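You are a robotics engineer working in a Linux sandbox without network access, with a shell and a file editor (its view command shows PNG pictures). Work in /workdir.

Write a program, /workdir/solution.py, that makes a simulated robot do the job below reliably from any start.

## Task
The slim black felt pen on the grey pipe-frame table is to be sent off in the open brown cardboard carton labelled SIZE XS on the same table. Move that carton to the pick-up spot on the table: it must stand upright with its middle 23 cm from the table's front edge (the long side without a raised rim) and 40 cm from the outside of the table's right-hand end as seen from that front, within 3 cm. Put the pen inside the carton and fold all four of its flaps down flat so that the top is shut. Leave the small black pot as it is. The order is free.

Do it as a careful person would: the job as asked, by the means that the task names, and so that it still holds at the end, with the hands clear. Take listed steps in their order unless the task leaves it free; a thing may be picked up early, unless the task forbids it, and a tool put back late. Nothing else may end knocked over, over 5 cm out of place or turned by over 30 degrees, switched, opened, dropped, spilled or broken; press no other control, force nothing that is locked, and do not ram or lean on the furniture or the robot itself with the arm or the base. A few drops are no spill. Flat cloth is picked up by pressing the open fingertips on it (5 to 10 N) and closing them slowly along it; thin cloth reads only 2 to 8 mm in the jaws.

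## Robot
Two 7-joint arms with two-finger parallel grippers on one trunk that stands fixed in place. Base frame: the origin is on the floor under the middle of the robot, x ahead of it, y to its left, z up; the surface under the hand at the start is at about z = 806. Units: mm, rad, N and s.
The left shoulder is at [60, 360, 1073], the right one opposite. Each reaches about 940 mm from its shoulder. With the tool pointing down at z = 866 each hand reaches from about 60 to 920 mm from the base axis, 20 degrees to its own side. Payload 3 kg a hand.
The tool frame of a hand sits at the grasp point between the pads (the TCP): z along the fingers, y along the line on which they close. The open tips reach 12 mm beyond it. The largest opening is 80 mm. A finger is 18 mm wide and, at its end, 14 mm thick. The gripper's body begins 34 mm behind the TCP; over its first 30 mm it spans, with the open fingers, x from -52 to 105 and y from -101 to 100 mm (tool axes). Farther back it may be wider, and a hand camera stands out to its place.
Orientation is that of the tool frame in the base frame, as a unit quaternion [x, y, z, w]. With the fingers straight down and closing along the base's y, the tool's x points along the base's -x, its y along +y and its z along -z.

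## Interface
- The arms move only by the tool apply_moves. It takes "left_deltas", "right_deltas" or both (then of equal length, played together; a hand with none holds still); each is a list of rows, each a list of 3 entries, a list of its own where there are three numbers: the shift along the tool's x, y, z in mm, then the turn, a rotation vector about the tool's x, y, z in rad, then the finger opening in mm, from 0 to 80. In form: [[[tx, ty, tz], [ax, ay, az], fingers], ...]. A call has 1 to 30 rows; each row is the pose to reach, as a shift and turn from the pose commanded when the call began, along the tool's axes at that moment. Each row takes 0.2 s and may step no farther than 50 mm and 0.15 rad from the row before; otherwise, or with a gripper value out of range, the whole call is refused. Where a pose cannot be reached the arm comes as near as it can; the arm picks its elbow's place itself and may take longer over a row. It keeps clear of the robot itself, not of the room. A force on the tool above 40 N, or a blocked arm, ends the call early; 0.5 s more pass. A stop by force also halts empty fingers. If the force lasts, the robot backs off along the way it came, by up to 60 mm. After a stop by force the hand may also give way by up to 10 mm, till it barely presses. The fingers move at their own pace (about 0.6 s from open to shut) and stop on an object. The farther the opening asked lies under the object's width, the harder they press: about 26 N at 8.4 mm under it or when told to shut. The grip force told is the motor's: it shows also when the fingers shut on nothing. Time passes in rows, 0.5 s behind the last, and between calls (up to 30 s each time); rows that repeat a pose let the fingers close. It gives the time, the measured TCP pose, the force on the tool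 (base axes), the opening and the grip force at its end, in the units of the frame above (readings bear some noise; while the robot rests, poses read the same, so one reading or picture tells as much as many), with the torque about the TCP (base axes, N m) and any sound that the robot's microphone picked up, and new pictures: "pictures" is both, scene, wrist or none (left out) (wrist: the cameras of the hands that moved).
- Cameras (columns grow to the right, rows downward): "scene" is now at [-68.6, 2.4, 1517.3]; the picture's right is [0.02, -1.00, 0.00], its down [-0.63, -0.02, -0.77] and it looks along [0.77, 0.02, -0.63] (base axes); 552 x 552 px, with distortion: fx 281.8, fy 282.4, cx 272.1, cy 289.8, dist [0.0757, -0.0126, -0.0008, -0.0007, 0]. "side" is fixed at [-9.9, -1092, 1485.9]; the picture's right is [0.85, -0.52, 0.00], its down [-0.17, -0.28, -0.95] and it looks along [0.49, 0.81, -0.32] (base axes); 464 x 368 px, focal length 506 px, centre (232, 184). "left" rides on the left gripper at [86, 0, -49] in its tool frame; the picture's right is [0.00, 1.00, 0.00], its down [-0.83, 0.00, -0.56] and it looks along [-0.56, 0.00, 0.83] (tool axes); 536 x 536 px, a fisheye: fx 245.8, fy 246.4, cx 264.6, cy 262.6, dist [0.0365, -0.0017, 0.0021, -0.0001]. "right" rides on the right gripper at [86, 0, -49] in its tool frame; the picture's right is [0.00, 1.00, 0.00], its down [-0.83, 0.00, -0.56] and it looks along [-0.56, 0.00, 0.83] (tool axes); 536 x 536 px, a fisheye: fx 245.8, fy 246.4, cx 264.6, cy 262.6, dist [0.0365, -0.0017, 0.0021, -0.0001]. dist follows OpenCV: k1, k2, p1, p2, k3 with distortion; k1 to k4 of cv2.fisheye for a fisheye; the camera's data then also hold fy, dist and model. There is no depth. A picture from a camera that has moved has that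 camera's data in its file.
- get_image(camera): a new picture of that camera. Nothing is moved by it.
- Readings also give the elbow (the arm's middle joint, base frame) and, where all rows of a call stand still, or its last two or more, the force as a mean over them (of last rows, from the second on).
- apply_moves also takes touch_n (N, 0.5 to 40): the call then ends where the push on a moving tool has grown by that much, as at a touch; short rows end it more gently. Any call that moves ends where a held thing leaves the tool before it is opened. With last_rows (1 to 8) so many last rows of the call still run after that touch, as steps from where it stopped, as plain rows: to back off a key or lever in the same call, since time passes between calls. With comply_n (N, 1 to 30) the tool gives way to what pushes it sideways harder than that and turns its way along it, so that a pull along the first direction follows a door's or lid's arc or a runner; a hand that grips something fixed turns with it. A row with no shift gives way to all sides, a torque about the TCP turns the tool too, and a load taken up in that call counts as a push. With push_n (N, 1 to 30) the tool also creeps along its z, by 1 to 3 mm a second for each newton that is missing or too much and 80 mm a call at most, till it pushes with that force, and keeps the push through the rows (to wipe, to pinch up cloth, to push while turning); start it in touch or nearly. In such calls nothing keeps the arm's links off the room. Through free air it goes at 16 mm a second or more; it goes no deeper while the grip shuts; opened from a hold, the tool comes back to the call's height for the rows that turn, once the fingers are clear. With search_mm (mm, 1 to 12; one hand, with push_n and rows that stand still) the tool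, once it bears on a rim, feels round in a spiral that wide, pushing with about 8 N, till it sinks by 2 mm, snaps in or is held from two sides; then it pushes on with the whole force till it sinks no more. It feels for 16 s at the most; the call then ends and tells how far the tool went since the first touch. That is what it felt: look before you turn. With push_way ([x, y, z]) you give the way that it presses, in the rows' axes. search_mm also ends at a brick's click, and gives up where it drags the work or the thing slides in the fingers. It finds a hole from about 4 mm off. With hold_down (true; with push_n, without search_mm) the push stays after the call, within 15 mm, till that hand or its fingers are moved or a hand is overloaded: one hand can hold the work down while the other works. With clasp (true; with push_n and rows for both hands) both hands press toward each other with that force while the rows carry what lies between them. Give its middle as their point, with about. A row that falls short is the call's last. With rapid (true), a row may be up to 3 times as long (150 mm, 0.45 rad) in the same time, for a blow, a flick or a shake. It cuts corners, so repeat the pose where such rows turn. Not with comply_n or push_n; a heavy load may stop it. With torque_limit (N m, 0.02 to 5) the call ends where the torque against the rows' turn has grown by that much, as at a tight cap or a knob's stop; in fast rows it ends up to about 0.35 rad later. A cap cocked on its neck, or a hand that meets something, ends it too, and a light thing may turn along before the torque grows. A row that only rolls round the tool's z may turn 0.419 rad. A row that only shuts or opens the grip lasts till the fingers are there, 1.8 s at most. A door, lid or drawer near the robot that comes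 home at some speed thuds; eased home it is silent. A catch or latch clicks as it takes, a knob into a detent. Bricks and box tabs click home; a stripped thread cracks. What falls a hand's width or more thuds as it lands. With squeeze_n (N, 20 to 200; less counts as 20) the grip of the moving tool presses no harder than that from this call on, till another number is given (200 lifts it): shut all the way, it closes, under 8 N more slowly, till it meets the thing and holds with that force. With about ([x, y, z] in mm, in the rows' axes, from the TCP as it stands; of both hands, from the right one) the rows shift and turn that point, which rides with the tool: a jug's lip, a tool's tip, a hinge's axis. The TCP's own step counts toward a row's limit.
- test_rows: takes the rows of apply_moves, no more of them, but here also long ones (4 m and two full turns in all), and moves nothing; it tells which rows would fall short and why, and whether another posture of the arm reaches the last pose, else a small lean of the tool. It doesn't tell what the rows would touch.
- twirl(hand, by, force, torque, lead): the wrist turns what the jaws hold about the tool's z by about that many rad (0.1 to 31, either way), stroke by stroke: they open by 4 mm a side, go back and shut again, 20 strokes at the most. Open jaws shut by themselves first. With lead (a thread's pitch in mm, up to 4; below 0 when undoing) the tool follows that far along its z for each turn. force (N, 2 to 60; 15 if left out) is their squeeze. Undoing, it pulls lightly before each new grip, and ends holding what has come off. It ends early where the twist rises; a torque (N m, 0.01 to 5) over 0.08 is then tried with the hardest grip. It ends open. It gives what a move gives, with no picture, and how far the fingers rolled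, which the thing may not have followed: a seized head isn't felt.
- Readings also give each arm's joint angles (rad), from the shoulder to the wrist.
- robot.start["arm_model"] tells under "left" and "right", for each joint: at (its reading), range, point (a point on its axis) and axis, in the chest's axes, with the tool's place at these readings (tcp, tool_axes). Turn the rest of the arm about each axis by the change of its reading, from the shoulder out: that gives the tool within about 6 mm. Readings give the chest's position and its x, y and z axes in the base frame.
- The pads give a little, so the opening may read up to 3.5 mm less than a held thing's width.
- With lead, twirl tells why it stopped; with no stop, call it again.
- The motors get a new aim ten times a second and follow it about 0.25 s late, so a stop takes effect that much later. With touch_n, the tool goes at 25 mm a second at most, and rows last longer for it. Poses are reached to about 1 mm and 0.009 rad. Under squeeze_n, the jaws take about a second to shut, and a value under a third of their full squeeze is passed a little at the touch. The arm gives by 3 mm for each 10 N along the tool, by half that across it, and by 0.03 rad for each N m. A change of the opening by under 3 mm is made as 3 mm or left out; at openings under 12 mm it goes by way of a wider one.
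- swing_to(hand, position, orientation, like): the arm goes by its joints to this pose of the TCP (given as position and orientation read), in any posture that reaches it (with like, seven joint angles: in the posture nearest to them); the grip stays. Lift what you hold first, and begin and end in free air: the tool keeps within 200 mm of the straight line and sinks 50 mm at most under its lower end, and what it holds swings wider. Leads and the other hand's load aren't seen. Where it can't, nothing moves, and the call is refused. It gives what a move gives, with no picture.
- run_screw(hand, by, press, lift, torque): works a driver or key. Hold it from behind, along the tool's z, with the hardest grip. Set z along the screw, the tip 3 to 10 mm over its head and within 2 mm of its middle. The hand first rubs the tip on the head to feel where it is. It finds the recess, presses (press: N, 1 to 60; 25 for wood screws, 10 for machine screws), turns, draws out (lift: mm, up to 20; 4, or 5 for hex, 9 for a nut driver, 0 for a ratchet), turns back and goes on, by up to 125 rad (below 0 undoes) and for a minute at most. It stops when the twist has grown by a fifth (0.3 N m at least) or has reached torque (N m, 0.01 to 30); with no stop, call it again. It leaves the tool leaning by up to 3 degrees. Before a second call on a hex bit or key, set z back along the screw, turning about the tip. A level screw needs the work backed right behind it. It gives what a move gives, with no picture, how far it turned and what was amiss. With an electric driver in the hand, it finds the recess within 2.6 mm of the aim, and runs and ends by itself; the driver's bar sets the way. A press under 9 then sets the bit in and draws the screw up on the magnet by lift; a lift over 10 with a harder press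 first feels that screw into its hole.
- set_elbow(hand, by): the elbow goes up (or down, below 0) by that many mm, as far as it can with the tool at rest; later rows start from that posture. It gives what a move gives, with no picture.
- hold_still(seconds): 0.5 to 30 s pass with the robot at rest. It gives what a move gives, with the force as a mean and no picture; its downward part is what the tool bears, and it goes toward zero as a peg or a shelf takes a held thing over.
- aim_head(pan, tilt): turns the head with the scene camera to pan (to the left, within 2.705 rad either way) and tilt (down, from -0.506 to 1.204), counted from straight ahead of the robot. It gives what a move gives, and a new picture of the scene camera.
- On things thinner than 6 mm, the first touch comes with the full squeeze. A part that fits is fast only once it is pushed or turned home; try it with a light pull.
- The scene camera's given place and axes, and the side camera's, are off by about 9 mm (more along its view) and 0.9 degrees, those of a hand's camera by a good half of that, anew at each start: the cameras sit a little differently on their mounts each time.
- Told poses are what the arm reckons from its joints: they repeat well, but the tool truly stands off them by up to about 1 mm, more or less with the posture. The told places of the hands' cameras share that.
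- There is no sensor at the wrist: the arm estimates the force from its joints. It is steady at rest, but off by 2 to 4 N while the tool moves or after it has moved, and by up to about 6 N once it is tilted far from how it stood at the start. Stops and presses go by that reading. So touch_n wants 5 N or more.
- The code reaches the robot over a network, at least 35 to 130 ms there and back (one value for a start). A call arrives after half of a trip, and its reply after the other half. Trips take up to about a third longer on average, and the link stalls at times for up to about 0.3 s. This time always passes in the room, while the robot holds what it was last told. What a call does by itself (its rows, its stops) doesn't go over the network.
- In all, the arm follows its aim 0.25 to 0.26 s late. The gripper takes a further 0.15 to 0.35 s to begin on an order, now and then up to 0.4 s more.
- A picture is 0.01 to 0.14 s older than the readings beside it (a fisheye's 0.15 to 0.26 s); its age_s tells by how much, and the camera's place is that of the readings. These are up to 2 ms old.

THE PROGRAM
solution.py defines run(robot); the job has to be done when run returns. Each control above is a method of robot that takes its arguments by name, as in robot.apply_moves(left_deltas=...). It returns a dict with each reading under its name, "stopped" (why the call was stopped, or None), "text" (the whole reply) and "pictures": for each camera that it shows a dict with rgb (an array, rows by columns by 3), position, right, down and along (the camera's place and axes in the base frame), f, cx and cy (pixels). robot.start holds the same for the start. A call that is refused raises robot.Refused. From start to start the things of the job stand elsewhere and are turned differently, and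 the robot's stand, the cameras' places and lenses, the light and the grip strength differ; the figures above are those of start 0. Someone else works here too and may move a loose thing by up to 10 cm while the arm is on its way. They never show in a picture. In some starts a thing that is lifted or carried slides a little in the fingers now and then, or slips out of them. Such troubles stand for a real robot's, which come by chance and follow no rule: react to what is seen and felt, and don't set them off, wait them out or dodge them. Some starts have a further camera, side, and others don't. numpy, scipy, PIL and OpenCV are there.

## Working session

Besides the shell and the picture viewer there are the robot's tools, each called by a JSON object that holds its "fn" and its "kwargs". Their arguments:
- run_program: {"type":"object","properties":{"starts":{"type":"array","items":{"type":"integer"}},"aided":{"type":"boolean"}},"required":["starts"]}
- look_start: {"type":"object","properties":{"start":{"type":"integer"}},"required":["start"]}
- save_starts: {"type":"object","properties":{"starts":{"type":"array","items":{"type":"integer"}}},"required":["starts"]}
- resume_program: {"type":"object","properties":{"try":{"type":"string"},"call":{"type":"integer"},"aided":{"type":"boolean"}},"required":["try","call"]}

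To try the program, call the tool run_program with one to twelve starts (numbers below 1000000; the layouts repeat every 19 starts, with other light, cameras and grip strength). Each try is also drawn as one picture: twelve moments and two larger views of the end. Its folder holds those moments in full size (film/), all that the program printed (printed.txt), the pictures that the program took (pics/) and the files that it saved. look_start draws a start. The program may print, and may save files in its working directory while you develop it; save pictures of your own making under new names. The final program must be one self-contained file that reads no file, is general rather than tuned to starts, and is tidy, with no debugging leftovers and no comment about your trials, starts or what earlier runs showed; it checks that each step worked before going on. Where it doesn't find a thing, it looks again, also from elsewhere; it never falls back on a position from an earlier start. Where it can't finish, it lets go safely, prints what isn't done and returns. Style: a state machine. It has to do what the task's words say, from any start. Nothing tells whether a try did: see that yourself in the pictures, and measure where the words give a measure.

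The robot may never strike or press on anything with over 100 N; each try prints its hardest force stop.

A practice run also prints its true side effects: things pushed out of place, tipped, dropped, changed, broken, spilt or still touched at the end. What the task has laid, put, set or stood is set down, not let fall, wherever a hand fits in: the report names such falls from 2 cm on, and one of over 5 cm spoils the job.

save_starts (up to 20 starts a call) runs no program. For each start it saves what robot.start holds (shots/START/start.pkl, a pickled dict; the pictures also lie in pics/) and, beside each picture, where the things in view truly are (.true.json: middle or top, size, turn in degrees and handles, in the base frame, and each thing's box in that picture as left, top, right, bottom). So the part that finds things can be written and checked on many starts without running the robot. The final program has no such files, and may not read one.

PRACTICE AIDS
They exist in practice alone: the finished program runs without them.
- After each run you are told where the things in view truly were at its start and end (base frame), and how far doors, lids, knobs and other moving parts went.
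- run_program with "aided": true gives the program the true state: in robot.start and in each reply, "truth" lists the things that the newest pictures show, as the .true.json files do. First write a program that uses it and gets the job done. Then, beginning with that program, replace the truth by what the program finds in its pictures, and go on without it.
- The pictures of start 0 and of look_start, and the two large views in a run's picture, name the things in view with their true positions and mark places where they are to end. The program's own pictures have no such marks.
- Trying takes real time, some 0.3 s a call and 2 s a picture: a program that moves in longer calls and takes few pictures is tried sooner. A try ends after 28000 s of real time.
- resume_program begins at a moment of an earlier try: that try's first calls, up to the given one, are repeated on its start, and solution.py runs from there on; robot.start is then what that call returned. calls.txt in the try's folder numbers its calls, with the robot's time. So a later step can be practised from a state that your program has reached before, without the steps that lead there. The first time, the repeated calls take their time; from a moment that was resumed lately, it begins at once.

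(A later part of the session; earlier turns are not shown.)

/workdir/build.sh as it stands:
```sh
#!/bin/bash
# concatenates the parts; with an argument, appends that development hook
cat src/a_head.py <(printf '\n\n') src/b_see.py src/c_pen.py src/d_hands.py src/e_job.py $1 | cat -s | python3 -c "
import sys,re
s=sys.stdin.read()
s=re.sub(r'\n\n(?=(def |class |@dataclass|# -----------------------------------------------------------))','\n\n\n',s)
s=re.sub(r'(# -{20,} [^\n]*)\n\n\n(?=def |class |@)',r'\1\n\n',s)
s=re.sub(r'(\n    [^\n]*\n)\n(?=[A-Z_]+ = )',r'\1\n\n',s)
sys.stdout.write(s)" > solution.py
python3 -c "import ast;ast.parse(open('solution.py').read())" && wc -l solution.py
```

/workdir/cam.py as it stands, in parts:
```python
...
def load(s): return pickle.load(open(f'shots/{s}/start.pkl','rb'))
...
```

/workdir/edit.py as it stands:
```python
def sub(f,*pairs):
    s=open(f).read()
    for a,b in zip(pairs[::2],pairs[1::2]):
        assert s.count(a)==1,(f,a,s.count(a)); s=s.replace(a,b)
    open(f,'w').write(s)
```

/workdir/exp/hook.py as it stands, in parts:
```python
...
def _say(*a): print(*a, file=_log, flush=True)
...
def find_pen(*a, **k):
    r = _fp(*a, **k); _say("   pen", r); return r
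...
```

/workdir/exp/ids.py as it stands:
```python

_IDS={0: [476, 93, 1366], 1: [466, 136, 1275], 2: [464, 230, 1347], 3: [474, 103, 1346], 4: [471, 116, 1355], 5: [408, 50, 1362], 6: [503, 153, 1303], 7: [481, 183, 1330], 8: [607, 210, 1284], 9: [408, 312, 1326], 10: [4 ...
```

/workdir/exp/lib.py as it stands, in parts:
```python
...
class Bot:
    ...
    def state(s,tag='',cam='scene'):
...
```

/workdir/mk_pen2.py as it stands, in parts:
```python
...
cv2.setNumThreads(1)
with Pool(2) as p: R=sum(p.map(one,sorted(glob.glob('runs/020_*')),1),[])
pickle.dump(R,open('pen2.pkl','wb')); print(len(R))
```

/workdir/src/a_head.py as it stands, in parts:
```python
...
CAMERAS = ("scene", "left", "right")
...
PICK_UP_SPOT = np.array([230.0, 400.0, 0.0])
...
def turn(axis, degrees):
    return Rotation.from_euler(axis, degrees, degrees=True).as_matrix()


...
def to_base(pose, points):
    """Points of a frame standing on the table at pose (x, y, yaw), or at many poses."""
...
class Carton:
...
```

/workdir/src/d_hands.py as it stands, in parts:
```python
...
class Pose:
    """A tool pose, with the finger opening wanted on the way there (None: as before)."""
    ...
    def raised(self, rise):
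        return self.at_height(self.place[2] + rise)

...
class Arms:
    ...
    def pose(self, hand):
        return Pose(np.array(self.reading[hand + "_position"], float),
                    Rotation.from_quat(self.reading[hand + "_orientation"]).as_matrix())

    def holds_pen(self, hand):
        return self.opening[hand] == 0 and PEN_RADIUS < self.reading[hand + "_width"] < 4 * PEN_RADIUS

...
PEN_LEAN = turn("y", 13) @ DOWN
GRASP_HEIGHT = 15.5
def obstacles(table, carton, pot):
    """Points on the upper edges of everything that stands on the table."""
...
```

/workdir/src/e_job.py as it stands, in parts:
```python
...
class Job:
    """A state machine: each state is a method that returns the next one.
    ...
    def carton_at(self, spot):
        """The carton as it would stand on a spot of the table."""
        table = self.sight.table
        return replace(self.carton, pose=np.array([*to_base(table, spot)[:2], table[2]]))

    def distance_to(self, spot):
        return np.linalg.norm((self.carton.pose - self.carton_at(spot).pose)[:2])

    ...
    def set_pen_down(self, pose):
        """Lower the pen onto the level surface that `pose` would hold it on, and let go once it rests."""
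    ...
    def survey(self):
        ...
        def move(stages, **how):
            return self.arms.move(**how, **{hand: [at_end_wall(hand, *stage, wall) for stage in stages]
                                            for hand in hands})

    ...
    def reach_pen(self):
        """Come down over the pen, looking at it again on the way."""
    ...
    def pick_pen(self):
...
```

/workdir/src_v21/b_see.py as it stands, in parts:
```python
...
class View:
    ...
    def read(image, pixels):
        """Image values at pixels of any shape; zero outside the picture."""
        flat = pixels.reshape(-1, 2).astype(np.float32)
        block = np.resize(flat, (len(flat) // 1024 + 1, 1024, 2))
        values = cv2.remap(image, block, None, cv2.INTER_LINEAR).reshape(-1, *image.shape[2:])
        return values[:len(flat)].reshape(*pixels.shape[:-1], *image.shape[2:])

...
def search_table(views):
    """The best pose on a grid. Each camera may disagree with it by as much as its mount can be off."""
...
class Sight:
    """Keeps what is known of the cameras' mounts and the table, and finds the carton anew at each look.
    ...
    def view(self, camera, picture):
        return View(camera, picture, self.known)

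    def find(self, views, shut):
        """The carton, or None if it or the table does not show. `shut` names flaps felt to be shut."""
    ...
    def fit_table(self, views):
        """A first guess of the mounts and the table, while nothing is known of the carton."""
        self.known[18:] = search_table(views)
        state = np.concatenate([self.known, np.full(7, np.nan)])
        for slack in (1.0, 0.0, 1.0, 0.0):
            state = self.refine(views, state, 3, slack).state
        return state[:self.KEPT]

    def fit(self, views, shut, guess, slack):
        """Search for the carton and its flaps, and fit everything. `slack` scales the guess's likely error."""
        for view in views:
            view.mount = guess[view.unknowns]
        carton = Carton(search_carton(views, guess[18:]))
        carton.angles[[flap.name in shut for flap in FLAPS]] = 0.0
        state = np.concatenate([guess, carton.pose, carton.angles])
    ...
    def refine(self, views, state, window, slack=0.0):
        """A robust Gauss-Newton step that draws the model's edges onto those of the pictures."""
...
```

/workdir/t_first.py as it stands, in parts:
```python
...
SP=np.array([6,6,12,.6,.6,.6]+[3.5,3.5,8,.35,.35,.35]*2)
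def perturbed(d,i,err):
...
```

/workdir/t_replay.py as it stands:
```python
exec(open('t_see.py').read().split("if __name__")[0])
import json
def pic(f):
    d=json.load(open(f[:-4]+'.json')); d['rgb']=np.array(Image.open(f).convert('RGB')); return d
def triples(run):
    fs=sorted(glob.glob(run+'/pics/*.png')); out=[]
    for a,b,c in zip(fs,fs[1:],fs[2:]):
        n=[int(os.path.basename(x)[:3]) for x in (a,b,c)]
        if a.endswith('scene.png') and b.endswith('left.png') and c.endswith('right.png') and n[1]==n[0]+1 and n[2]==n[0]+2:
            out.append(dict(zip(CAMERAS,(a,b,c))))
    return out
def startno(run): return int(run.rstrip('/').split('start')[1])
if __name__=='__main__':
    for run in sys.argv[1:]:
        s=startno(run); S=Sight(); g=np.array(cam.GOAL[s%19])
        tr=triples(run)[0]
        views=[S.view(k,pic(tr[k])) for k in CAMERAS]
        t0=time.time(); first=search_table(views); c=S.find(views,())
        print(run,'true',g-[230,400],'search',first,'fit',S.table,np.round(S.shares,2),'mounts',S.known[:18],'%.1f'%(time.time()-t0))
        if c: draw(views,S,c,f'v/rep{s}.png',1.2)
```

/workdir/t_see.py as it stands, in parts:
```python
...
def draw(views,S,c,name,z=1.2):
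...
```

View /workdir/runs/022_start71/film.png

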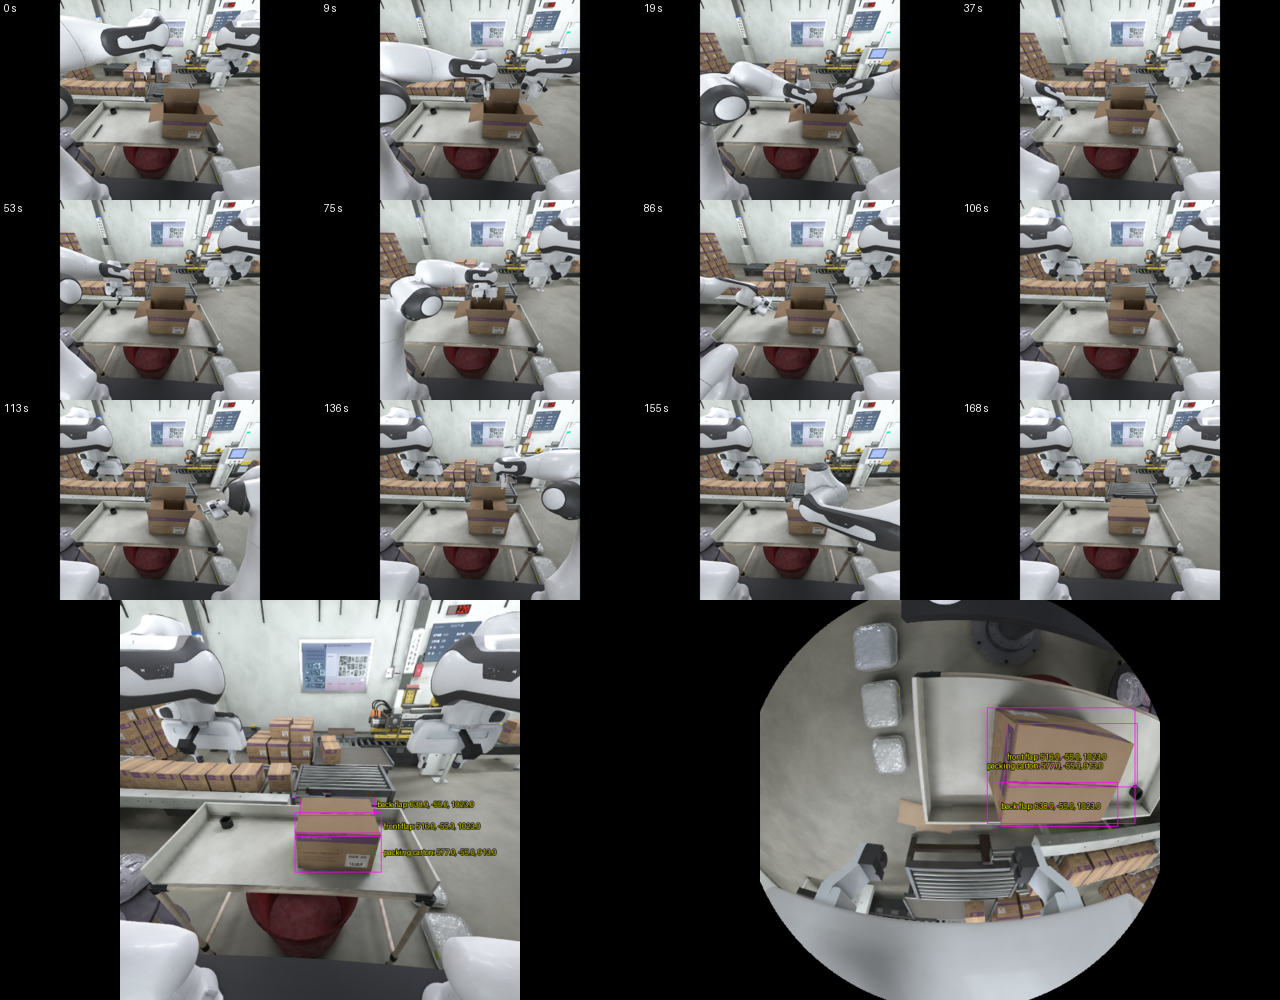

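```bash
cd /workdir; export OMP_NUM_THREADS=1 OPENBLAS_NUM_THREADS=1; cat > /tmp/r77.py <<'EOF'
exec(open('t_replay.py').read().split("if __name__=='__main__':\n    for run")[0])
run='runs/022_start77'; S=Sight(); tr=triples(run)[0]
views=[S.view(k,pic(tr[k])) for k in CAMERAS]
print('search',search_table(views),'true',np.array(cam.GOAL[77%19])-[230,400])
g=S.fit_table(views); print('fit_table',g)
for sl in (.5,1,1):
    f=S.fit(views,(),g,sl); g=f.state[:21]; print(f.shares.round(2).tolist(),f.state)
S.known=g; im=draw(views,S,Carton(f.state[21:24],f.state[24:]),None,1.0)
a=np.array(Image.open('runs/022_start71/pics/044_left.png').convert('RGB'))
Image.fromarray(np.vstack([np.hstack([a,im[:,:536]]),im[:,536:]])).save('v/r77.png')
EOF
python3 /tmp/r77.py
```

```text
search [ 380. -460.    0.] true [ 400 -450]
fit_table [   1.1    2.3   -4.7   -0.2    0.1    0.2    2.     0.1    9.2   -0.1    0.4   -0.1   -1.7   -0.8    4.1    0.1   -0.3    0.   383.1 -461.9   -0.2]
[0.38, 0.77] [  -2.2   -0.6    2.9   -0.1    0.    -0.     0.6    1.5   -1.2   -0.1    0.1   -0.3   -1.4   -1.6   -1.     0.1    0.1    0.2  377.4 -456.9   -0.9  587.9 -150.9    0.1  197.8  196.5  113.7  114.1]
[0.38, 0.76] [  -2.1   -0.6    2.8   -0.1    0.    -0.     0.6    1.5   -1.2   -0.1    0.1   -0.3   -1.3   -1.6   -0.9    0.1    0.1    0.2  377.4 -457.1   -0.9  588.  -151.     0.1  197.9  196.5  113.8  114.1]
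[0.38, 0.77] [  -2.1   -0.6    2.8   -0.1    0.    -0.     0.6    1.5   -1.2   -0.1    0.1   -0.3   -1.3   -1.6   -0.9    0.1    0.1    0.2  377.5 -457.1   -0.9  588.  -151.     0.1  197.9  196.4  113.8  114.1]
```

View /workdir/v/r77.png

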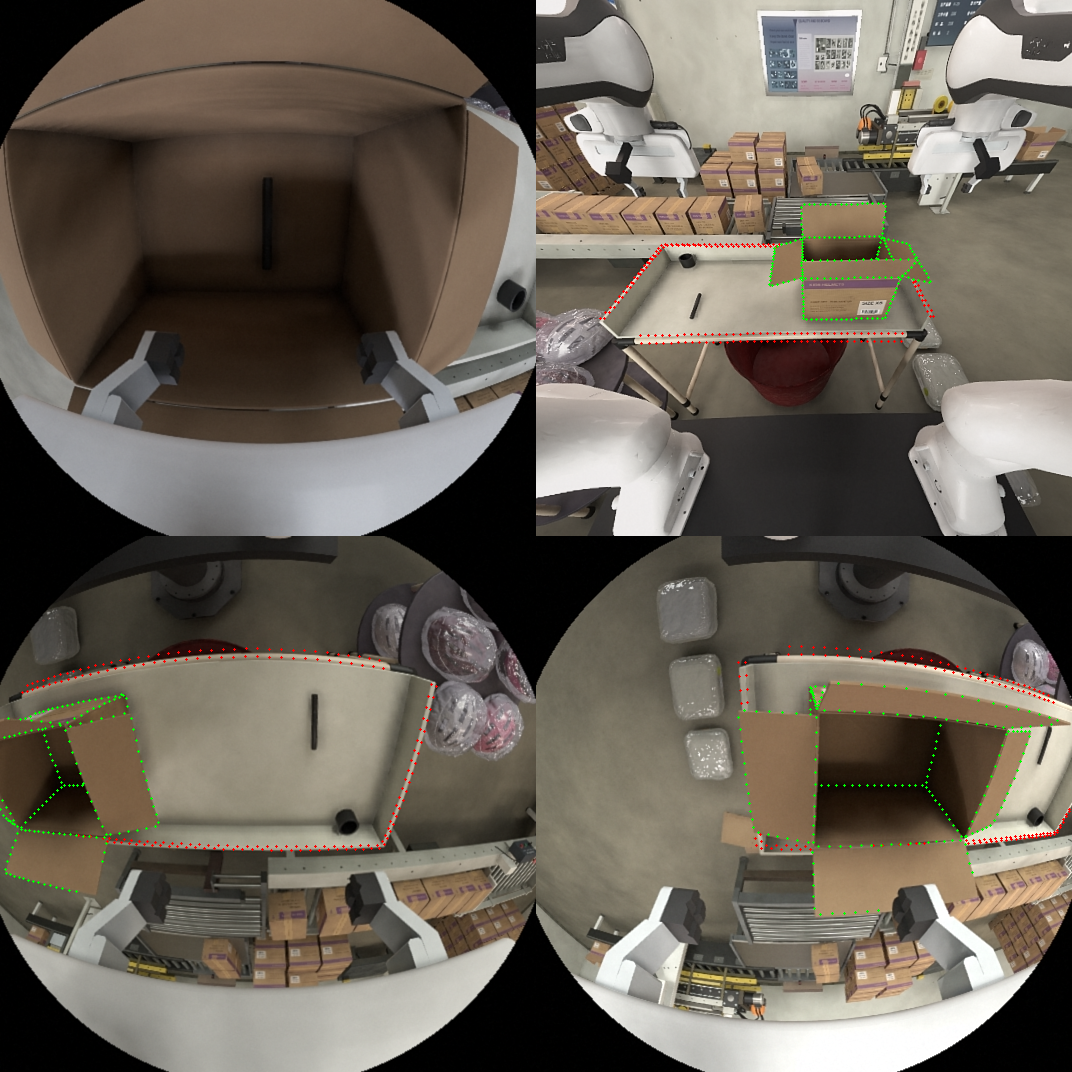

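```bash
cd /workdir; cat t_first.py; cat t_seq.py; ls shots | wc -l
```

```text
import sys
exec(open('t_replay.py').read().split("if __name__=='__main__':\n    for run")[0])
from multiprocessing import Pool
D=pickle.load(open('data.pkl','rb'))
D=[d for d in D if d['run']!='runs/011_start38']
SP=np.array([6,6,12,.6,.6,.6]+[3.5,3.5,8,.35,.35,.35]*2)
def perturbed(d,i,err):
    out={}
    for j,k in enumerate(CAMERAS):
        p=pic(d['files'][i][k]); axes=np.array([p[q] for q in ("right","down","along")],float).T
        m=d['mount'][6*j:6*j+6]; e=err[6*j:6*j+6]
        eye=np.array(p['position'])+axes@m[:3]; A=axes@Rotation.from_rotvec(m[3:],degrees=True).as_matrix()
        A=A@Rotation.from_rotvec(-e[3:],degrees=True).as_matrix(); eye=eye-A@e[:3]
        p.update(position=eye,right=A[:,0],down=A[:,1],along=A[:,2]); out[k]=p
    return out
def one(n,show=False):
    rng=np.random.default_rng(n); d=D[n%len(D)]; err=rng.normal(size=18)*SP*1.15
    P=perturbed(d,0,err); S=Sight(); t0=time.time()
    views=[S.view(k,P[k]) for k in CAMERAS]; c=S.find(views,())
    g=np.array(cam.GOAL[d['start']%19]); T=cam.truth(d['start']%19); t=T['packing carton']
    if c is None: return n,d['start'],None,getattr(S,'shares',None),time.time()-t0
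    if show: draw(views,S,c,f'v/first{n}.png',1.1); print(err,'\n',S.known)
    a=np.array([T[f.name+' flap']['now'] for f in FLAPS])
    e=np.r_[to_base(S.table,PICK_UP_SPOT)[:2]-g,c.pose-[t['centre'][0],t['centre'][1],t['yaw']+90],np.abs(c.angles-a).max()]
    return n,d['start'],e,getattr(S,'shares',None),time.time()-t0
if __name__=='__main__':
    cv2.setNumThreads(1)
    if sys.argv[1]=='show':
        for n in sys.argv[2:]: print(one(int(n),True))
        sys.exit()
    with Pool(2) as p: R=p.map(one,range(int(sys.argv[1]),int(sys.argv[2])),2)
    bad=[r for r in R if r[2] is None or np.hypot(*r[2][:2])>11 or np.hypot(*r[2][2:4])>11 or r[2][5]>10]
    for r in bad[:25]: print(r[0],r[1],r[2],np.round(r[3],2).tolist())
    E=np.array([r[2] for r in R if r[2] is not None])
    print('n',len(R),'none',sum(r[2] is None for r in R),'bad',len(bad),'mean',E.mean(0),'std',E.std(0),'max',np.abs(E).max(0),'t %.1f'%np.mean([r[4] for r in R]))
    sh=np.array([r[3] for r in R if not any(r is b for b in bad)]); print('shares of good: min',sh.min(0).round(2).tolist(),'5%',np.percentile(sh,5,axis=0).round(2).tolist())
exec(open('t_first.py').read().split("if __name__=='__main__':\n    cv2")[0])
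import re
def logged(d):
    f=d['run']+'/log.txt'
    if not os.path.exists(f): return None
    out=[]
    for l in open(f):
        if l.startswith('   look'):
            m=re.search(r'angles=array\(\[(.*?)\]',l)
            out.append([abs(float(x)) for x in m.group(1).split(',')] if m else [99]*4)
    return out if len(out)==len(d['files']) else None
DD=[d for d in D if logged(d)]
def seq(n):
    rng=np.random.default_rng(n); d=DD[n%len(DD)]; err=rng.normal(size=18)*SP*1.15; S=Sight(); L=logged(d)
    g=np.array(cam.GOAL[d['start']%19]); E=[]; t0=time.time()
    for i in range(len(L)):
        P=perturbed(d,i,err); views=[S.view(k,P[k]) for k in CAMERAS]
        shut={f.name for f,a in zip(FLAPS,L[i]) if a<1}
        c=S.find(views,shut)
        if c is None: E.append(np.full(8,np.nan)); continue
        ref=d['cartons'][i]; want=np.array([0 if f.name in shut else (197,197,114,115)[j] for j,f in enumerate(FLAPS)])
        E.append(np.r_[to_base(S.table,PICK_UP_SPOT)[:2]-g,c.pose-ref[0] if ref else np.zeros(3),np.abs(c.angles-want).max(),S.shares])
    E=np.array(E)
    print(n,d['start'],'none',int(np.isnan(E[:,0]).sum()),'spot first',E[0,:2],'last',E[-1,:2],'rel last',E[-1,2:4]-E[-1,:2],'carton max',np.nanmax(np.abs(E[:,2:5]),0),'flap',E[:,5].round(),'min share',np.nanmin(E[:,6:],0).round(2).tolist(),'%.1fs'%((time.time()-t0)/len(L)),flush=True)
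if __name__=='__main__':
    cv2.setNumThreads(1); print(len(DD))
    with Pool(2) as p: p.map(seq,range(int(sys.argv[1]),int(sys.argv[2])),1)
19
```

```bash
cd /workdir; export OMP_NUM_THREADS=1 OPENBLAS_NUM_THREADS=1; cat > mk_data2.py <<'EOF'
exec(open('t_replay.py').read().split("if __name__=='__main__':\n    for run")[0])
from multiprocessing import Pool
def one(run):
    trs=triples(run); S=Sight()
    for t in trs[:5]: S.find([S.view(q,pic(t[q])) for q in CAMERAS],())
    return dict(run=run,start=startno(run),files=trs,mount=S.known[:18].copy(),table=S.table)
cv2.setNumThreads(1)
with Pool(2) as p: R=p.map(one,sorted(glob.glob('runs/020_*')+glob.glob('runs/022_start7*')),1)
for r in R: print(r['run'],r['table'][:2]+[230,400]-cam.GOAL[r['start']%19])
pickle.dump(R,open('data2.pkl','wb'))
EOF
python3 mk_data2.py | tr '\n' ';'; cat > t_tab.py <<'EOF'
exec(open('t_first.py').read().split("if __name__=='__main__':\n    cv2")[0])
D=D+pickle.load(open('data2.pkl','rb'))
def one(n):
    rng=np.random.default_rng(n); d=D[n%len(D)]; err=rng.normal(size=18)*SP*1.15 if n>=len(D) else d['mount']
    P=perturbed(d,0,err); S=Sight(); g=np.array(cam.GOAL[d['start']%19])
    views=[S.view(k,P[k]) for k in CAMERAS]; t0=time.time(); S.known[18:]=search_table(views); t1=time.time(); out=[]
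    for shift in (0,20,-20):
        state=np.concatenate([S.known,np.full(7,np.nan)]); state[18]+=shift
        for slack in (1.,0,1.,0):
            fit=S.refine(views,state,3,slack); state=fit.state
        out.append([*(to_base(state[18:21],PICK_UP_SPOT)[:2]-g),fit.shares[0]])
    return d['start'],np.array(out),t1-t0,time.time()-t1
cv2.setNumThreads(1)
with Pool(2) as p: R=p.map(one,range(int(sys.argv[1]),int(sys.argv[2])),2)
np.set_printoptions(precision=2)
E0=np.array([np.hypot(*r[1][0,:2]) for r in R]); E1=np.array([np.hypot(*r[1][r[1][:,2].argmax(),:2]) for r in R])
for n,(r,a,b) in enumerate(zip(R,E0,E1)):
    if max(a,b)>13: print(n,r[0],r[1].ravel())
print(len(D),len(R),'base >13',(E0>13).sum(),'max',E0.max(),'multi',(E1>13).sum(),E1.max(),'time',np.mean([r[2:] for r in R],0))
EOF
time python3 t_tab.py 0 176
```

```text
runs/020_start58 [ 0.6 -0.7];runs/020_start59 [-0.9 -0.4];runs/020_start60 [-0.4 -0.4];runs/020_start61 [ 0.2 -1.7];runs/020_start62 [ 1.  -1.5];runs/020_start63 [-1.3 -1.1];runs/020_start64 [ 0.9 -1.2];runs/020_start65 [-0.7 -1.2];runs/020_start66 [ 1.9 -2.3];runs/020_start67 [ 0.7 -1.3];runs/020_start68 [ 1.9 -1.6];runs/020_start69 [-0.1 -0.1];runs/022_start70 [-0.1 -1.4];runs/022_start71 [ 0.9 -1. ];runs/022_start72 [-1.9 -2.1];runs/022_start73 [-2.6 -2. ];runs/022_start74 [ 0.1 -0.1];runs/022_start75 [-0.7 -1.2];runs/022_start76 [ 1.5 -1.3];runs/022_start77 [-1.2 -1.7];runs/022_start78 [-1.3 -0.6];runs/022_start79 [-2.  -0.3];44 76 [-15.4   -3.38   0.39  -4.15   1.47   0.43 -15.4   -3.37   0.39]
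45 77 [-15.7  -12.58   0.4   -3.01  -6.73   0.41 -19.85 -13.1    0.35]
56 39 [ -3.44 -14.83   0.48   1.62   1.8    0.54  -8.28 -22.51   0.44]
77 61 [-15.45  -4.39   0.45 -10.3   -5.69   0.46 -14.62 -14.01   0.46]
140 76 [-11.81  -8.44   0.38  -6.02  -3.84   0.41 -17.91  -8.81   0.38]
157 45 [-15.45   6.64   0.42  -9.76   9.8    0.44 -12.65   9.45   0.41]
170 58 [-14.62  -8.01   0.46  -8.42   2.16   0.53 -13.73  -1.42   0.48]
48 176 base >13 7 max 20.120479003708684 multi 2 20.248412840357602 time [1.42 1.07]
real	3m48.794s
user	7m0.339s
sys	0m27.455s
```

```bash
cd /workdir; export OMP_NUM_THREADS=1 OPENBLAS_NUM_THREADS=1; cat > /tmp/e4.py <<'EOF'
from edit import sub
sub('src/b_see.py',
'''        """A first guess of the mounts and the table, while nothing is known of the carton."""
        self.known[18:] = search_table(views)
        state = np.concatenate([self.known, np.full(7, np.nan)])
        for slack in (1.0, 0.0, 1.0, 0.0):
            state = self.refine(views, state, 3, slack).state
        return state[:self.KEPT]
''','''        """A first guess of the mounts and the table, while nothing is known of the carton.

        The two edges at the table's front look alike, so shifts by the gap between them are tried too.
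        """
        self.known[18:] = search_table(views)
        fits = []
        for shift in (0, 20, -20):
            state = np.concatenate([self.known[:18], self.known[18:] + [shift, 0, 0], np.full(7, np.nan)])
            for slack in (1.0, 0.0, 1.0):
                state = self.refine(views, state, 3, slack).state
            fits.append(self.refine(views, state, 3))
        return max(fits, key=lambda fit: fit.shares[0]).state[:self.KEPT]
''')
EOF
PYTHONPATH=. python3 /tmp/e4.py; cat > t_tab2.py <<'EOF'
exec(open('t_first.py').read().split("if __name__=='__main__':\n    cv2")[0])
D=D+pickle.load(open('data2.pkl','rb'))
_f=Sight.fit
def f(s,*a): s.last=_f(s,*a); return s.last
Sight.fit=f
def one(n):
    rng=np.random.default_rng(n); d=D[n%len(D)]; err=rng.normal(size=18)*SP*1.15 if n>=len(D) else d['mount']
    S=Sight(); g=np.array(cam.GOAL[d['start']%19]); out=[]
    for i in range(min(LOOKS,len(d['files']))):
        P=perturbed(d,i,err); c=S.find([S.view(k,P[k]) for k in CAMERAS],())
        out.append([np.nan,np.nan,S.last.shares[0]] if c is None else [*(to_base(S.table,PICK_UP_SPOT)[:2]-g),S.last.shares[0]])
    return n,d['start'],np.array(out)
cv2.setNumThreads(1); LOOKS=int(sys.argv[1]); np.set_printoptions(precision=2)
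N=eval(sys.argv[2])
with Pool(2) as p: R=p.map(one,N,1)
for n,s,o in R:
    if len(N)<20 or not np.hypot(*o[-1,:2])<float(sys.argv[3]): print(n,s,o.ravel())
E=np.array([np.hypot(*r[2][-1,:2]) for r in R]); print(len(E),'none',np.isnan(E).sum(),'pct',np.nanpercentile(E,[50,90,100]))
EOF
time python3 t_tab2.py 4 "[44,45,56,77,140,157,170]" 0
```

```text
44 76 [-2.46  0.25  0.6  -0.28  0.38  0.43 -0.74 -0.18  0.6  -0.25 -0.36  0.61]
45 77 [-1.87 -6.01  0.56 -2.09 -5.28  0.59 -0.28 -1.94  0.53 -1.   -1.8   0.6 ]
56 39 [1.54 0.18 0.72 1.43 1.06 0.56 0.47 0.75 0.75 0.6  0.36 0.74]
77 61 [-4.85 -2.24  0.65 -0.23 -1.62  0.54 -0.2  -1.96  0.67 -0.08 -1.72  0.65]
140 76 [-2.86 -3.41  0.58  0.49 -1.5   0.43 -0.64 -1.32  0.6  -0.13 -1.35  0.6 ]
157 45 [-10.01   7.49   0.58  -5.21   3.58   0.39  -6.01   2.85   0.55  -6.21   2.53   0.59]
170 58 [-6.59  0.88  0.75  1.09 -0.25  0.51  0.55 -0.44  0.76  0.55  0.04  0.76]
7 none 0 pct [1.36 3.92 6.7 ]
real	0m49.912s
user	1m33.528s
sys	0m3.625s
```

```bash
cd /workdir; cat > t_slips.py <<'EOF'
import glob,re
n=0
for f in sorted(glob.glob('runs/*/log.txt')):
    t=0;t0=None;out=[];n+=1
    for l in open(f):
        m=re.search(r't=([\d.]+)',l)
        if m: t=float(m.group(1))
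        if l.startswith('pick_pen -> carry'): t0=t
        if 'held thing left' in l and t0: 
            z=re.search(r'left \[\s*([-\d.]+)\s+([-\d.]+)\s+([-\d.]+)\s*\]',l); out.append((round(t-t0,1),z.groups()[1:]))
    if out: print(f.split('/')[1],out)
print(n)
EOF
python3 t_slips.py; grep -A12 "pick_pen -> carry" runs/022_start76/log.txt | cut -c1-170; sed -n 28,46p runs/022_start76/calls.txt | cut -c1-140
```

```text
013_start43 [(10.5, ('296.5', '1013.8'))]
013_start52 [(2.9, ('409.1', '927.8'))]
016_start13 [(9.7, ('234.3', '1076.7')), (3.5, ('350.2', '1025.6')), (3.5, ('349.8', '1095.5'))]
020_start61 [(1.5, ('396.7', '908.1'))]
020_start63 [(5.5, ('346.6', '1074.4')), (5.1, ('283.', '1077.1')), (116.0, ('190.6', '1194.3'))]
020_start66 [(7.5, ('280.2', '1077.1'))]
021_start12 [(4.4, ('400.3', '928.5'))]
022_start77 [(1.5, ('448.2', '907.6')), (1.8, ('443.6', '927.4'))]
022_start79 [(2.6, ('299.9', '928.3')), (2.2, ('296.9', '927.7'))]
65
pick_pen -> carry_pen
   t=57.7 True  left [ 634.6  400.3 1076.7] err [ 0.3 -0.1 -0.3] F [-0.8, -0.6, 0.2] w 12.2 q [-0.   0.2 -0.   1.7 -0.   1.4 -0.1]
   moved False
carry_pen -> place_pen
   t=62.3 True  left [ 636.4   38.9 1077. ] err [-0.3  0.5  0.3] F [1.7, -0.9, 0.8] w 12.2 q [0.4 0.5 0.2 1.3 0.  1.5 0.5]
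   moved False
   t=73.1 True  left [637.4  38.5 846.5] err [ 0.7  0.1 -1. ] F [0.6, -0.9, 1.8] w 12.2 q [0.4 0.7 0.1 1.6 0.  1.1 0.5]
   t=76.7 False stopped in row 15 (left hand): the force on the tool changed by as much as was asked; the  left [637.9  38.2 829.9] err [ 0.5 -0.3  8.4] F [-0.1, -0.3, 2.
   t=78.2 True  left [637.5  38.  830.3] err [-0.4 -0.2 -0.6] F [0.2, -1.4, 1.0] w 40.0 q [0.4 0.8 0.1 1.6 0.  1.  0.5]
   t=81.0 True  left [ 635.8   38.5 1077.7] err [-0.9  0.1  0.2] F [0.3, -0.5, 0.5] w 80.0 q [0.4 0.5 0.2 1.3 0.  1.5 0.5]
   pen Pen(centre=array([637.8,  40.9, 818.5]), yaw=np.float64(-179.468525404991))
place_pen -> survey
   t=82.6 True  left [ 635.2   39.7 1165.7] err [-0.6  1.2  0.7] F [-0.2, -1.1, 1.5] w 80.0 q [0.4 0.5 0.2 1.1 0.  1.8 0.5]
28 62.3 s apply_moves
29 62.3 s get_image
30 63.3 s set_elbow
31 73.1 s apply_moves
32 76.7 s apply_moves
33 78.2 s apply_moves
34 81.0 s apply_moves
35 81.0 s get_image
36 82.6 s apply_moves
37 85.8 s apply_moves
38 85.8 s get_image
39 85.9 s get_image
40 86.0 s get_image
41 92.7 s apply_moves
42 92.8 s get_image
43 99.4 s apply_moves
44 101.4 s apply_moves
45 103.4 s apply_moves
46 106.1 s apply_moves
```

```bash
cd /workdir; ./build.sh; awk 'length>120{print FILENAME": "FNR": "length}' solution.py; python3 - <<'EOF'
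import ast,re
s=open('solution.py').read(); t=ast.parse(s)
names=set()
for n in ast.walk(t):
    if isinstance(n,(ast.FunctionDef,ast.ClassDef)): names.add(n.name)
    if isinstance(n,ast.Name) and isinstance(n.ctx,ast.Store): names.add(n.id)
    if isinstance(n,ast.Attribute) and isinstance(n.ctx,ast.Store): names.add(n.attr)
print([n for n in names if len(re.findall(r'\b'+n+r'\b',s))<2])
EOF
grep -n "open(\|truth\|pickle" solution.py; sed -n '/^class Job/,$p' solution.py
```

```text
1046 solution.py
['_']
class Job:
    """A state machine: each state is a method that returns the next one.

    Every action ends in `survey`, which looks at the result; `choose` then picks what is still
    to be done, so a step that did not work, or that somebody undid, is simply done again.
    """
    TRIES = {"survey": 80, "choose": 90, "look_around": 9, "make_room": 6}
    LOOKOUTS = np.array([[590.0, 180.0, 1230.0], [430.0, 500.0, 1200.0], [660.0, 330.0, 1200.0]])

    def __init__(self, robot):
        self.robot, self.arms, self.sight = robot, Arms(robot), Sight()
        self.visits = collections.Counter()
        self.views = []
        self.carton = self.pen = self.pot = self.grasp = None
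        self.pen_hand, self.goal = "left", PICK_UP_SPOT
        self.laid = self.packed = False
        self.shut = set()

    def run(self):
        state = self.survey
        while state:
            self.visits[state.__name__] += 1
            if self.visits[state.__name__] > self.TRIES.get(state.__name__, 16):
                state = self.give_up
            try:
                state = state()
            except self.robot.Refused as refusal:
                state = None if state == self.give_up else self.retry(f"a call was refused: {refusal}")
        self.report()

    # ------------------------------------------------------------ helpers

    def retry(self, trouble):
        print(f"Looking again, as {trouble}.")
        return self.survey

    def take(self, cameras):
        return [self.sight.view(camera, self.robot.get_image(camera=camera)["pictures"][camera])
                for camera in cameras]

    def look(self):
        """Find the carton with all cameras. False if it does not show."""
        self.views = self.take(CAMERAS)
        carton = self.sight.find(self.views, self.shut)
        self.carton = carton or self.carton
        return carton is not None

    def carton_stayed(self):
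        return not has_moved(*self.take(["scene"]), self.carton)

    def carton_at(self, spot):
        """The carton as it would stand on a spot of the table."""
        table = self.sight.table
        return replace(self.carton, pose=np.array([*to_base(table, spot)[:2], table[2]]))

    def distance_to(self, spot):
        return np.linalg.norm((self.carton.pose - self.carton_at(spot).pose)[:2])

    def plan(self, carton):
        return plan_grasp(self.pen, obstacles(self.sight.table, carton, self.pot), self.arms.pose(self.pen_hand).axes)

    def sweep(self, fold, start):
        """Swing a flap from that angle until it is nearly shut."""
        hand, pose = fold.hand, self.carton.pose
        ready = fold.hook(pose, start, away=18, back=45)
        arc = [fold.hook(pose, angle) for angle in np.linspace(start, 25, int((start - 25) / 7) + 2)]
        return (self.arms.move(**{hand: [ready.at_height(max(ready.place[2], OVER_FLAPS)), ready]})
                and self.carton_stayed()
                and self.arms.move(step=15, **{hand: [fold.hook(pose, start, away=18)] + arc}))

    def lifted(self):
        """The hand with the pen, raised over all that is in its way: beside the carton, only the rim."""
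        here = self.arms.pose(self.pen_hand)
        beside = SIDE[self.pen_hand] * to_frame(self.carton.pose, here.place)[1] > HALF_LENGTH + 80
        return here.at_height(max(here.place[2], TABLE_Z + RIM_HEIGHT + 35 if beside else OVER_FLAPS))

    def set_pen_down(self, pose):
        """Lower the pen onto the level surface that `pose` would hold it on, and let go once it rests."""
        hand, arms = self.pen_hand, self.arms
        arms.move(step=20, touch=12, **{hand: [pose.raised(20)]})
        for touch in (6, 12):
            if not arms.holds_pen(hand) or arms.pose(hand).place[2] > pose.place[2] + 70:
                return False
            arms.feel_down(hand, pose.place[2] - 6, touch)
            if arms.pose(hand).place[2] < pose.place[2] + 6:
                arms.grip(hand, OPEN / 2, rise=1)
                return True
        return False

    # ------------------------------------------------------------ states: looking and choosing

    def survey(self):
        self.arms.park()
        if not self.look():
            return self.look_around
        self.shut &= {flap.name for flap, angle in zip(FLAPS, self.carton.angles) if angle < 20}
        if not self.packed:
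            pot = find_pot(self.views, self.sight.table, self.carton)
            self.pot = self.pot if pot is None else pot
        return self.choose

    def look_around(self):
        print("Looking from elsewhere.")
        self.arms.withdraw(self.LOOKOUTS[(self.visits["look_around"] - 1) % len(self.LOOKOUTS)])
        self.arms.reading = self.robot.aim_head(pan=0.0, tilt=0.75)
        return self.choose if self.look() else self.look_around

    def choose(self):
        if not self.shut and self.distance_to(self.goal) > 12:
            return self.move_carton
        if self.arms.holds_pen(self.pen_hand):
            return self.carry_pen
        if not self.packed:
            self.pen = find_pen(self.views, self.sight.table, self.carton)
            if self.pen is None:
                if self.visits["look_around"] >= len(self.LOOKOUTS):
                    self.goal = WAITING_SPOT  # the carton may be hiding it
                return self.look_around
            if not self.carton.covers(self.pen.centre):
                return self.reach_pen
            if not self.laid:
                print("The pen has fallen into the carton.")
            self.packed, self.goal = True, PICK_UP_SPOT
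            return self.choose
        if len(self.shut) < len(FLAPS):
            return self.fold_flap
        return self.move_carton if self.distance_to(PICK_UP_SPOT) > 16 else None

    # ------------------------------------------------------------ states: the carton

    def move_carton(self):
        """Slide the carton between both hands: from inside while it is open, else from outside.

        If one hand cannot reach it, the other one first draws it toward that hand's side.
        """
        free, firm = (195.0, 169.5) if self.shut else (120.0, 144.5)
        hands, wall, goal = list(SIDE), None, self.carton_at(self.goal).pose
        for hand, side in SIDE.items():
            ahead, aside = at_end_wall(hand, self.carton.pose, firm, 0).place[:2] * [1, side] - SHOULDER
            if np.hypot(ahead, aside) > CLASP_REACH and not self.shut:
                lacking = abs(aside) - np.sqrt(max(CLASP_REACH ** 2 - ahead ** 2, 0))
                hands, wall = [other for other in SIDE if other != hand], side
                goal = self.carton.pose + [0, side * (lacking + 25), 0]

        def move(stages, **how):
            return self.arms.move(**how, **{hand: [at_end_wall(hand, *stage, wall) for stage in stages]
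                                            for hand in hands})

        self.arms.opening.update(dict.fromkeys(hands, OPEN))
        if not move([(self.carton.pose, max(free, 135), OVER_FLAPS - TABLE_Z)]):
            return self.retry("the hands did not get over the carton")
        before = self.carton.pose
        if self.look() and np.abs(self.carton.pose - before).max() > 15:
            return self.retry("the carton is not where it was")
        for height in (CARTON_HEIGHT + 45, CLASP_HEIGHT):
            if not move([(self.carton.pose, free, height)], step=10, touch=10):
                return self.retry("the hands met something at the carton")
            if not self.carton_stayed():
                return self.retry("the carton is not where it was")
        start = self.carton.pose
        take_hold = [(start, spread, CLASP_HEIGHT) for spread in np.linspace(free, firm, 5)[1:]]
        slide = [(start + (goal - start) * (1 - np.cos(phase)) / 2, firm, CLASP_HEIGHT)
                 for phase in np.linspace(0, np.pi, 23)[1:]]
        let_go = [(goal, spread, CLASP_HEIGHT) for spread in np.linspace(firm, free, 4)]
        if not move(take_hold + slide + let_go):
            return self.retry("the carton did not slide freely")
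        move([(goal, max(free, 135), OVER_FLAPS - TABLE_Z)], step=30)
        return self.survey

    def fold_flap(self):
        fold, angle = next((fold, angle) for fold, angle in zip(FOLDS, self.carton.angles)
                           if fold.flap.name not in self.shut)
        hand, arms, flat = fold.hand, self.arms, fold.press(self.carton.pose)
        if angle > 30:
            if not self.sweep(fold, angle):
                return self.retry(f"the hand did not get the {fold.flap.name} flap over")
            way = [replace(arms.pose(hand).raised(15), opening=0.0)]
        else:
            way = [flat.at_height(OVER_FLAPS)]
        if not arms.move(step=15, **{hand: way + [flat.raised(65), flat.raised(9)]}):
            return self.retry(f"the hand did not get down to the {fold.flap.name} flap")
        touched = arms.feel_down(hand, flat.place[2] - 8)
        if touched is None or touched > flat.place[2] + 5:
            return self.retry(f"the {fold.flap.name} flap was not felt to lie flat")
        self.shut.add(fold.flap.name)
        return self.survey

    # ------------------------------------------------------------ states: the pen

    def reach_pen(self):
        """Come down over the pen, looking at it again on the way."""
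        self.pen_hand = hand = "left" if to_frame(self.carton.pose, self.pen.centre)[1] > 0 else "right"
        self.grasp = self.plan(self.carton)
        if self.grasp is None:
            return self.make_room
        self.arms.move(**{hand: [self.grasp.at_height(OVER_FLAPS)]})
        for rise, touch in ((130, None), (45, 10)):
            if not self.arms.move(step=25, touch=touch, **{hand: [self.grasp.raised(rise)]}):
                return self.retry("the hand did not get over the pen")
            pen = find_pen(self.take([hand]), self.sight.table, self.carton, near=self.pen.centre)
            if pen is None or pen.differs(self.pen, 20, 12):
                return self.retry("the pen is not where it was")
            self.pen = pen
            grasp = self.plan(self.carton)
            if grasp is None or np.linalg.norm(grasp.turn_to(self.grasp)) > 0.5:
                grasp = self.grasp
            self.grasp = grasp
        return self.pick_pen

    def make_room(self):
        """Have the carton wait at the side if it stands in the way to the pen."""
        if self.plan(self.carton_at(WAITING_SPOT)) is None:
            return self.retry("there is no room for the hand at the pen")
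        self.goal = WAITING_SPOT
        return self.move_carton

    def pick_pen(self):
        hand, arms = self.pen_hand, self.arms
        arms.move(step=4, touch=8, **{hand: [self.grasp.raised(30), self.grasp]})
        if arms.pose(hand).place[2] > self.grasp.place[2] + 4:
            return self.retry("the hand met something over the pen")
        arms.grip(hand, 0.0)
        if not arms.holds_pen(hand):
            arms.grip(hand, OPEN)
            return self.retry("the fingers missed the pen")
        return self.carry_pen

    def carry_pen(self):
        """Bring the pen beside the carton, low over the table, and then up to the height of its top."""
        if self.goal is WAITING_SPOT:
            return self.lay_pen_clear
        hand, side, pose, lifted = self.pen_hand, SIDE[self.pen_hand], self.carton.pose, self.lifted()
        flap, angle = FLAPS[side < 0], self.carton.angles[int(side < 0)]
        top = max(CARTON_HEIGHT, flap.hinge_height + flap.length * flap.direction(angle)[2])
        gate = carton_pose(pose, [12, side * 400, top + 55], PEN_LEAN)
        below = gate.at_height(lifted.place[2])
        self.arms.move(step=20, **{hand: [lifted, replace(below, axes=lifted.axes), below, gate]})
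        if not self.arms.holds_pen(hand):
            return self.retry("the pen slipped out of the fingers")
        if np.linalg.norm(self.arms.pose(hand).place - gate.place) > 12 or not self.carton_stayed():
            return self.retry("the way into the carton has changed")
        return self.place_pen

    def lay_pen_clear(self):
        """Lay the pen on the clearest part of the table, so that the carton can come back."""
        table, lifted = self.sight.table, self.lifted()
        points = obstacles(table, self.carton_at(PICK_UP_SPOT), self.pot)
        places = to_base(table, grid(np.arange(175, 301, 25), np.arange(150, 1001, 25), [GRASP_HEIGHT]))
        rest = Pose(max(places, key=lambda place: np.hypot(*(points - place).T[:2]).min()), lifted.axes)
        if not (self.arms.move(step=20, **{self.pen_hand: [lifted, rest.at_height(lifted.place[2])]})
                and self.set_pen_down(rest)):
            return self.retry("the pen was not laid clear of the carton")
        self.goal = PICK_UP_SPOT
        return self.survey

    def place_pen(self):
        hand, arms = self.pen_hand, self.arms
        rest = carton_pose(self.carton.pose, [12, 38 * SIDE[hand], CARTON_FLOOR + GRASP_HEIGHT], PEN_LEAN)
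        if not arms.move(step=20, **{hand: [rest.at_height(arms.pose(hand).place[2])]}) or not self.carton_stayed():
            return self.retry("the pen did not get over the carton")
        arms.reading = self.robot.set_elbow(hand=hand, by=100)  # keeps the forearm off the front flap
        self.laid = self.set_pen_down(rest)
        if not self.laid:
            return self.retry("the pen was not set down on the carton's floor")
        arms.move(step=25, **{hand: [rest.raised(40), replace(rest.raised(250), opening=OPEN)]})
        pen = find_pen(self.take([hand]), self.sight.table, self.carton)
        self.packed = pen is not None and bool(self.carton.covers(pen.centre))
        return self.survey

    # ------------------------------------------------------------ the end

    def give_up(self):
        """Put the pen back if it is still held, and take the hands away."""
        hand = self.pen_hand
        if self.arms.holds_pen(hand):
            self.arms.withdraw()
            back = replace(self.grasp, opening=None)
            self.arms.move(**{hand: [back.at_height(OVER_FLAPS)]})
            self.set_pen_down(back)
        self.arms.park()

    def report(self):
        missing = [] if self.packed else ["the pen is not in the carton"]
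        missing += [f"the {flap.name} flap is not shut" for flap in FLAPS if flap.name not in self.shut]
        if self.carton is None:
            missing.append("the carton was not found")
        elif (off := self.distance_to(PICK_UP_SPOT)) > 25:
            missing.append(f"the carton is {off:.0f} mm from the pick-up spot")
        print("Not done: " + "; ".join(missing) + "." if missing else
              f"Done: the shut carton with the pen stands {off:.0f} mm from the pick-up spot.")


def run(robot):
    Job(robot).run()
```

```bash
cd /workdir; cat > /tmp/e5.py <<'EOF'
from edit import sub
sub('src/e_job.py',
'''        if not self.shut and self.distance_to(self.goal) > 12:
            return self.move_carton
        if self.arms.holds_pen(self.pen_hand):
            return self.carry_pen
''','''        misplaced = self.distance_to(self.goal) > 12
        if self.arms.holds_pen(self.pen_hand):
            return self.lay_pen_clear if misplaced else self.carry_pen
        if misplaced and not self.shut:
            return self.move_carton
''',
'''        """Lay the pen on the clearest part of the table, so that the carton can come back."""
        table, lifted = self.sight.table, self.lifted()
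        points = obstacles(table, self.carton_at(PICK_UP_SPOT), self.pot)
''','''        """Lay the pen on the clearest part of the table: it takes both hands to bring the carton back."""
        table, lifted = self.sight.table, self.lifted()
        points = np.vstack([obstacles(table, carton, self.pot) for carton in (self.carton, self.carton_at(PICK_UP_SPOT))])
''',
".min()), lifted.axes)",".min()), self.grasp.axes)")
sub('src/e_job.py','''        points = np.vstack([obstacles(table, carton, self.pot) for carton in (self.carton, self.carton_at(PICK_UP_SPOT))])
''','''        cartons = self.carton, self.carton_at(PICK_UP_SPOT)
        points = np.concatenate([obstacles(table, carton, self.pot) for carton in cartons])
''')
EOF
PYTHONPATH=. python3 /tmp/e5.py; cat > exp/stage.py <<'EOF'

# development: staged situations
def _stage(job):
    here = np.array(job.robot.start["left_position"])
    s = min(_IDS, key=lambda k: np.linalg.norm(here - _IDS[k]))
    _say("stage", s)
    off = {5: (10, 100, 0), 13: (60, 70, 0), 4: (-40, -90, 0), 18: (0, 100, 0)}
    if s in off:
        job.goal = PICK_UP_SPOT + off[s]
        def place_pen():
            del job.place_pen
            job.goal = PICK_UP_SPOT
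            return job.survey
        job.place_pen = place_pen
    put = {12: (250, 572, 0)}
    if put.get(s):
        job.survey(); job.pen = find_pen(job.views, job.sight.table, job.carton)
        while job.reach_pen() != job.pick_pen:
            job.survey(); job.pen = find_pen(job.views, job.sight.table, job.carton)
        job.pick_pen()
        to = Pose(to_base(job.sight.table, [*put[s][:2], GRASP_HEIGHT]), turn("z", put[s][2]) @ PEN_LEAN)
        job.arms.move(step=20, left=[job.arms.pose("left").raised(110), to.raised(110)])
        job.set_pen_down(to)
def run(robot):
    job = Job(robot); _stage(job); job.run()
EOF
./build.sh "exp/hook.py exp/ids.py exp/stage.py"
```

```text
1097 solution.py
```

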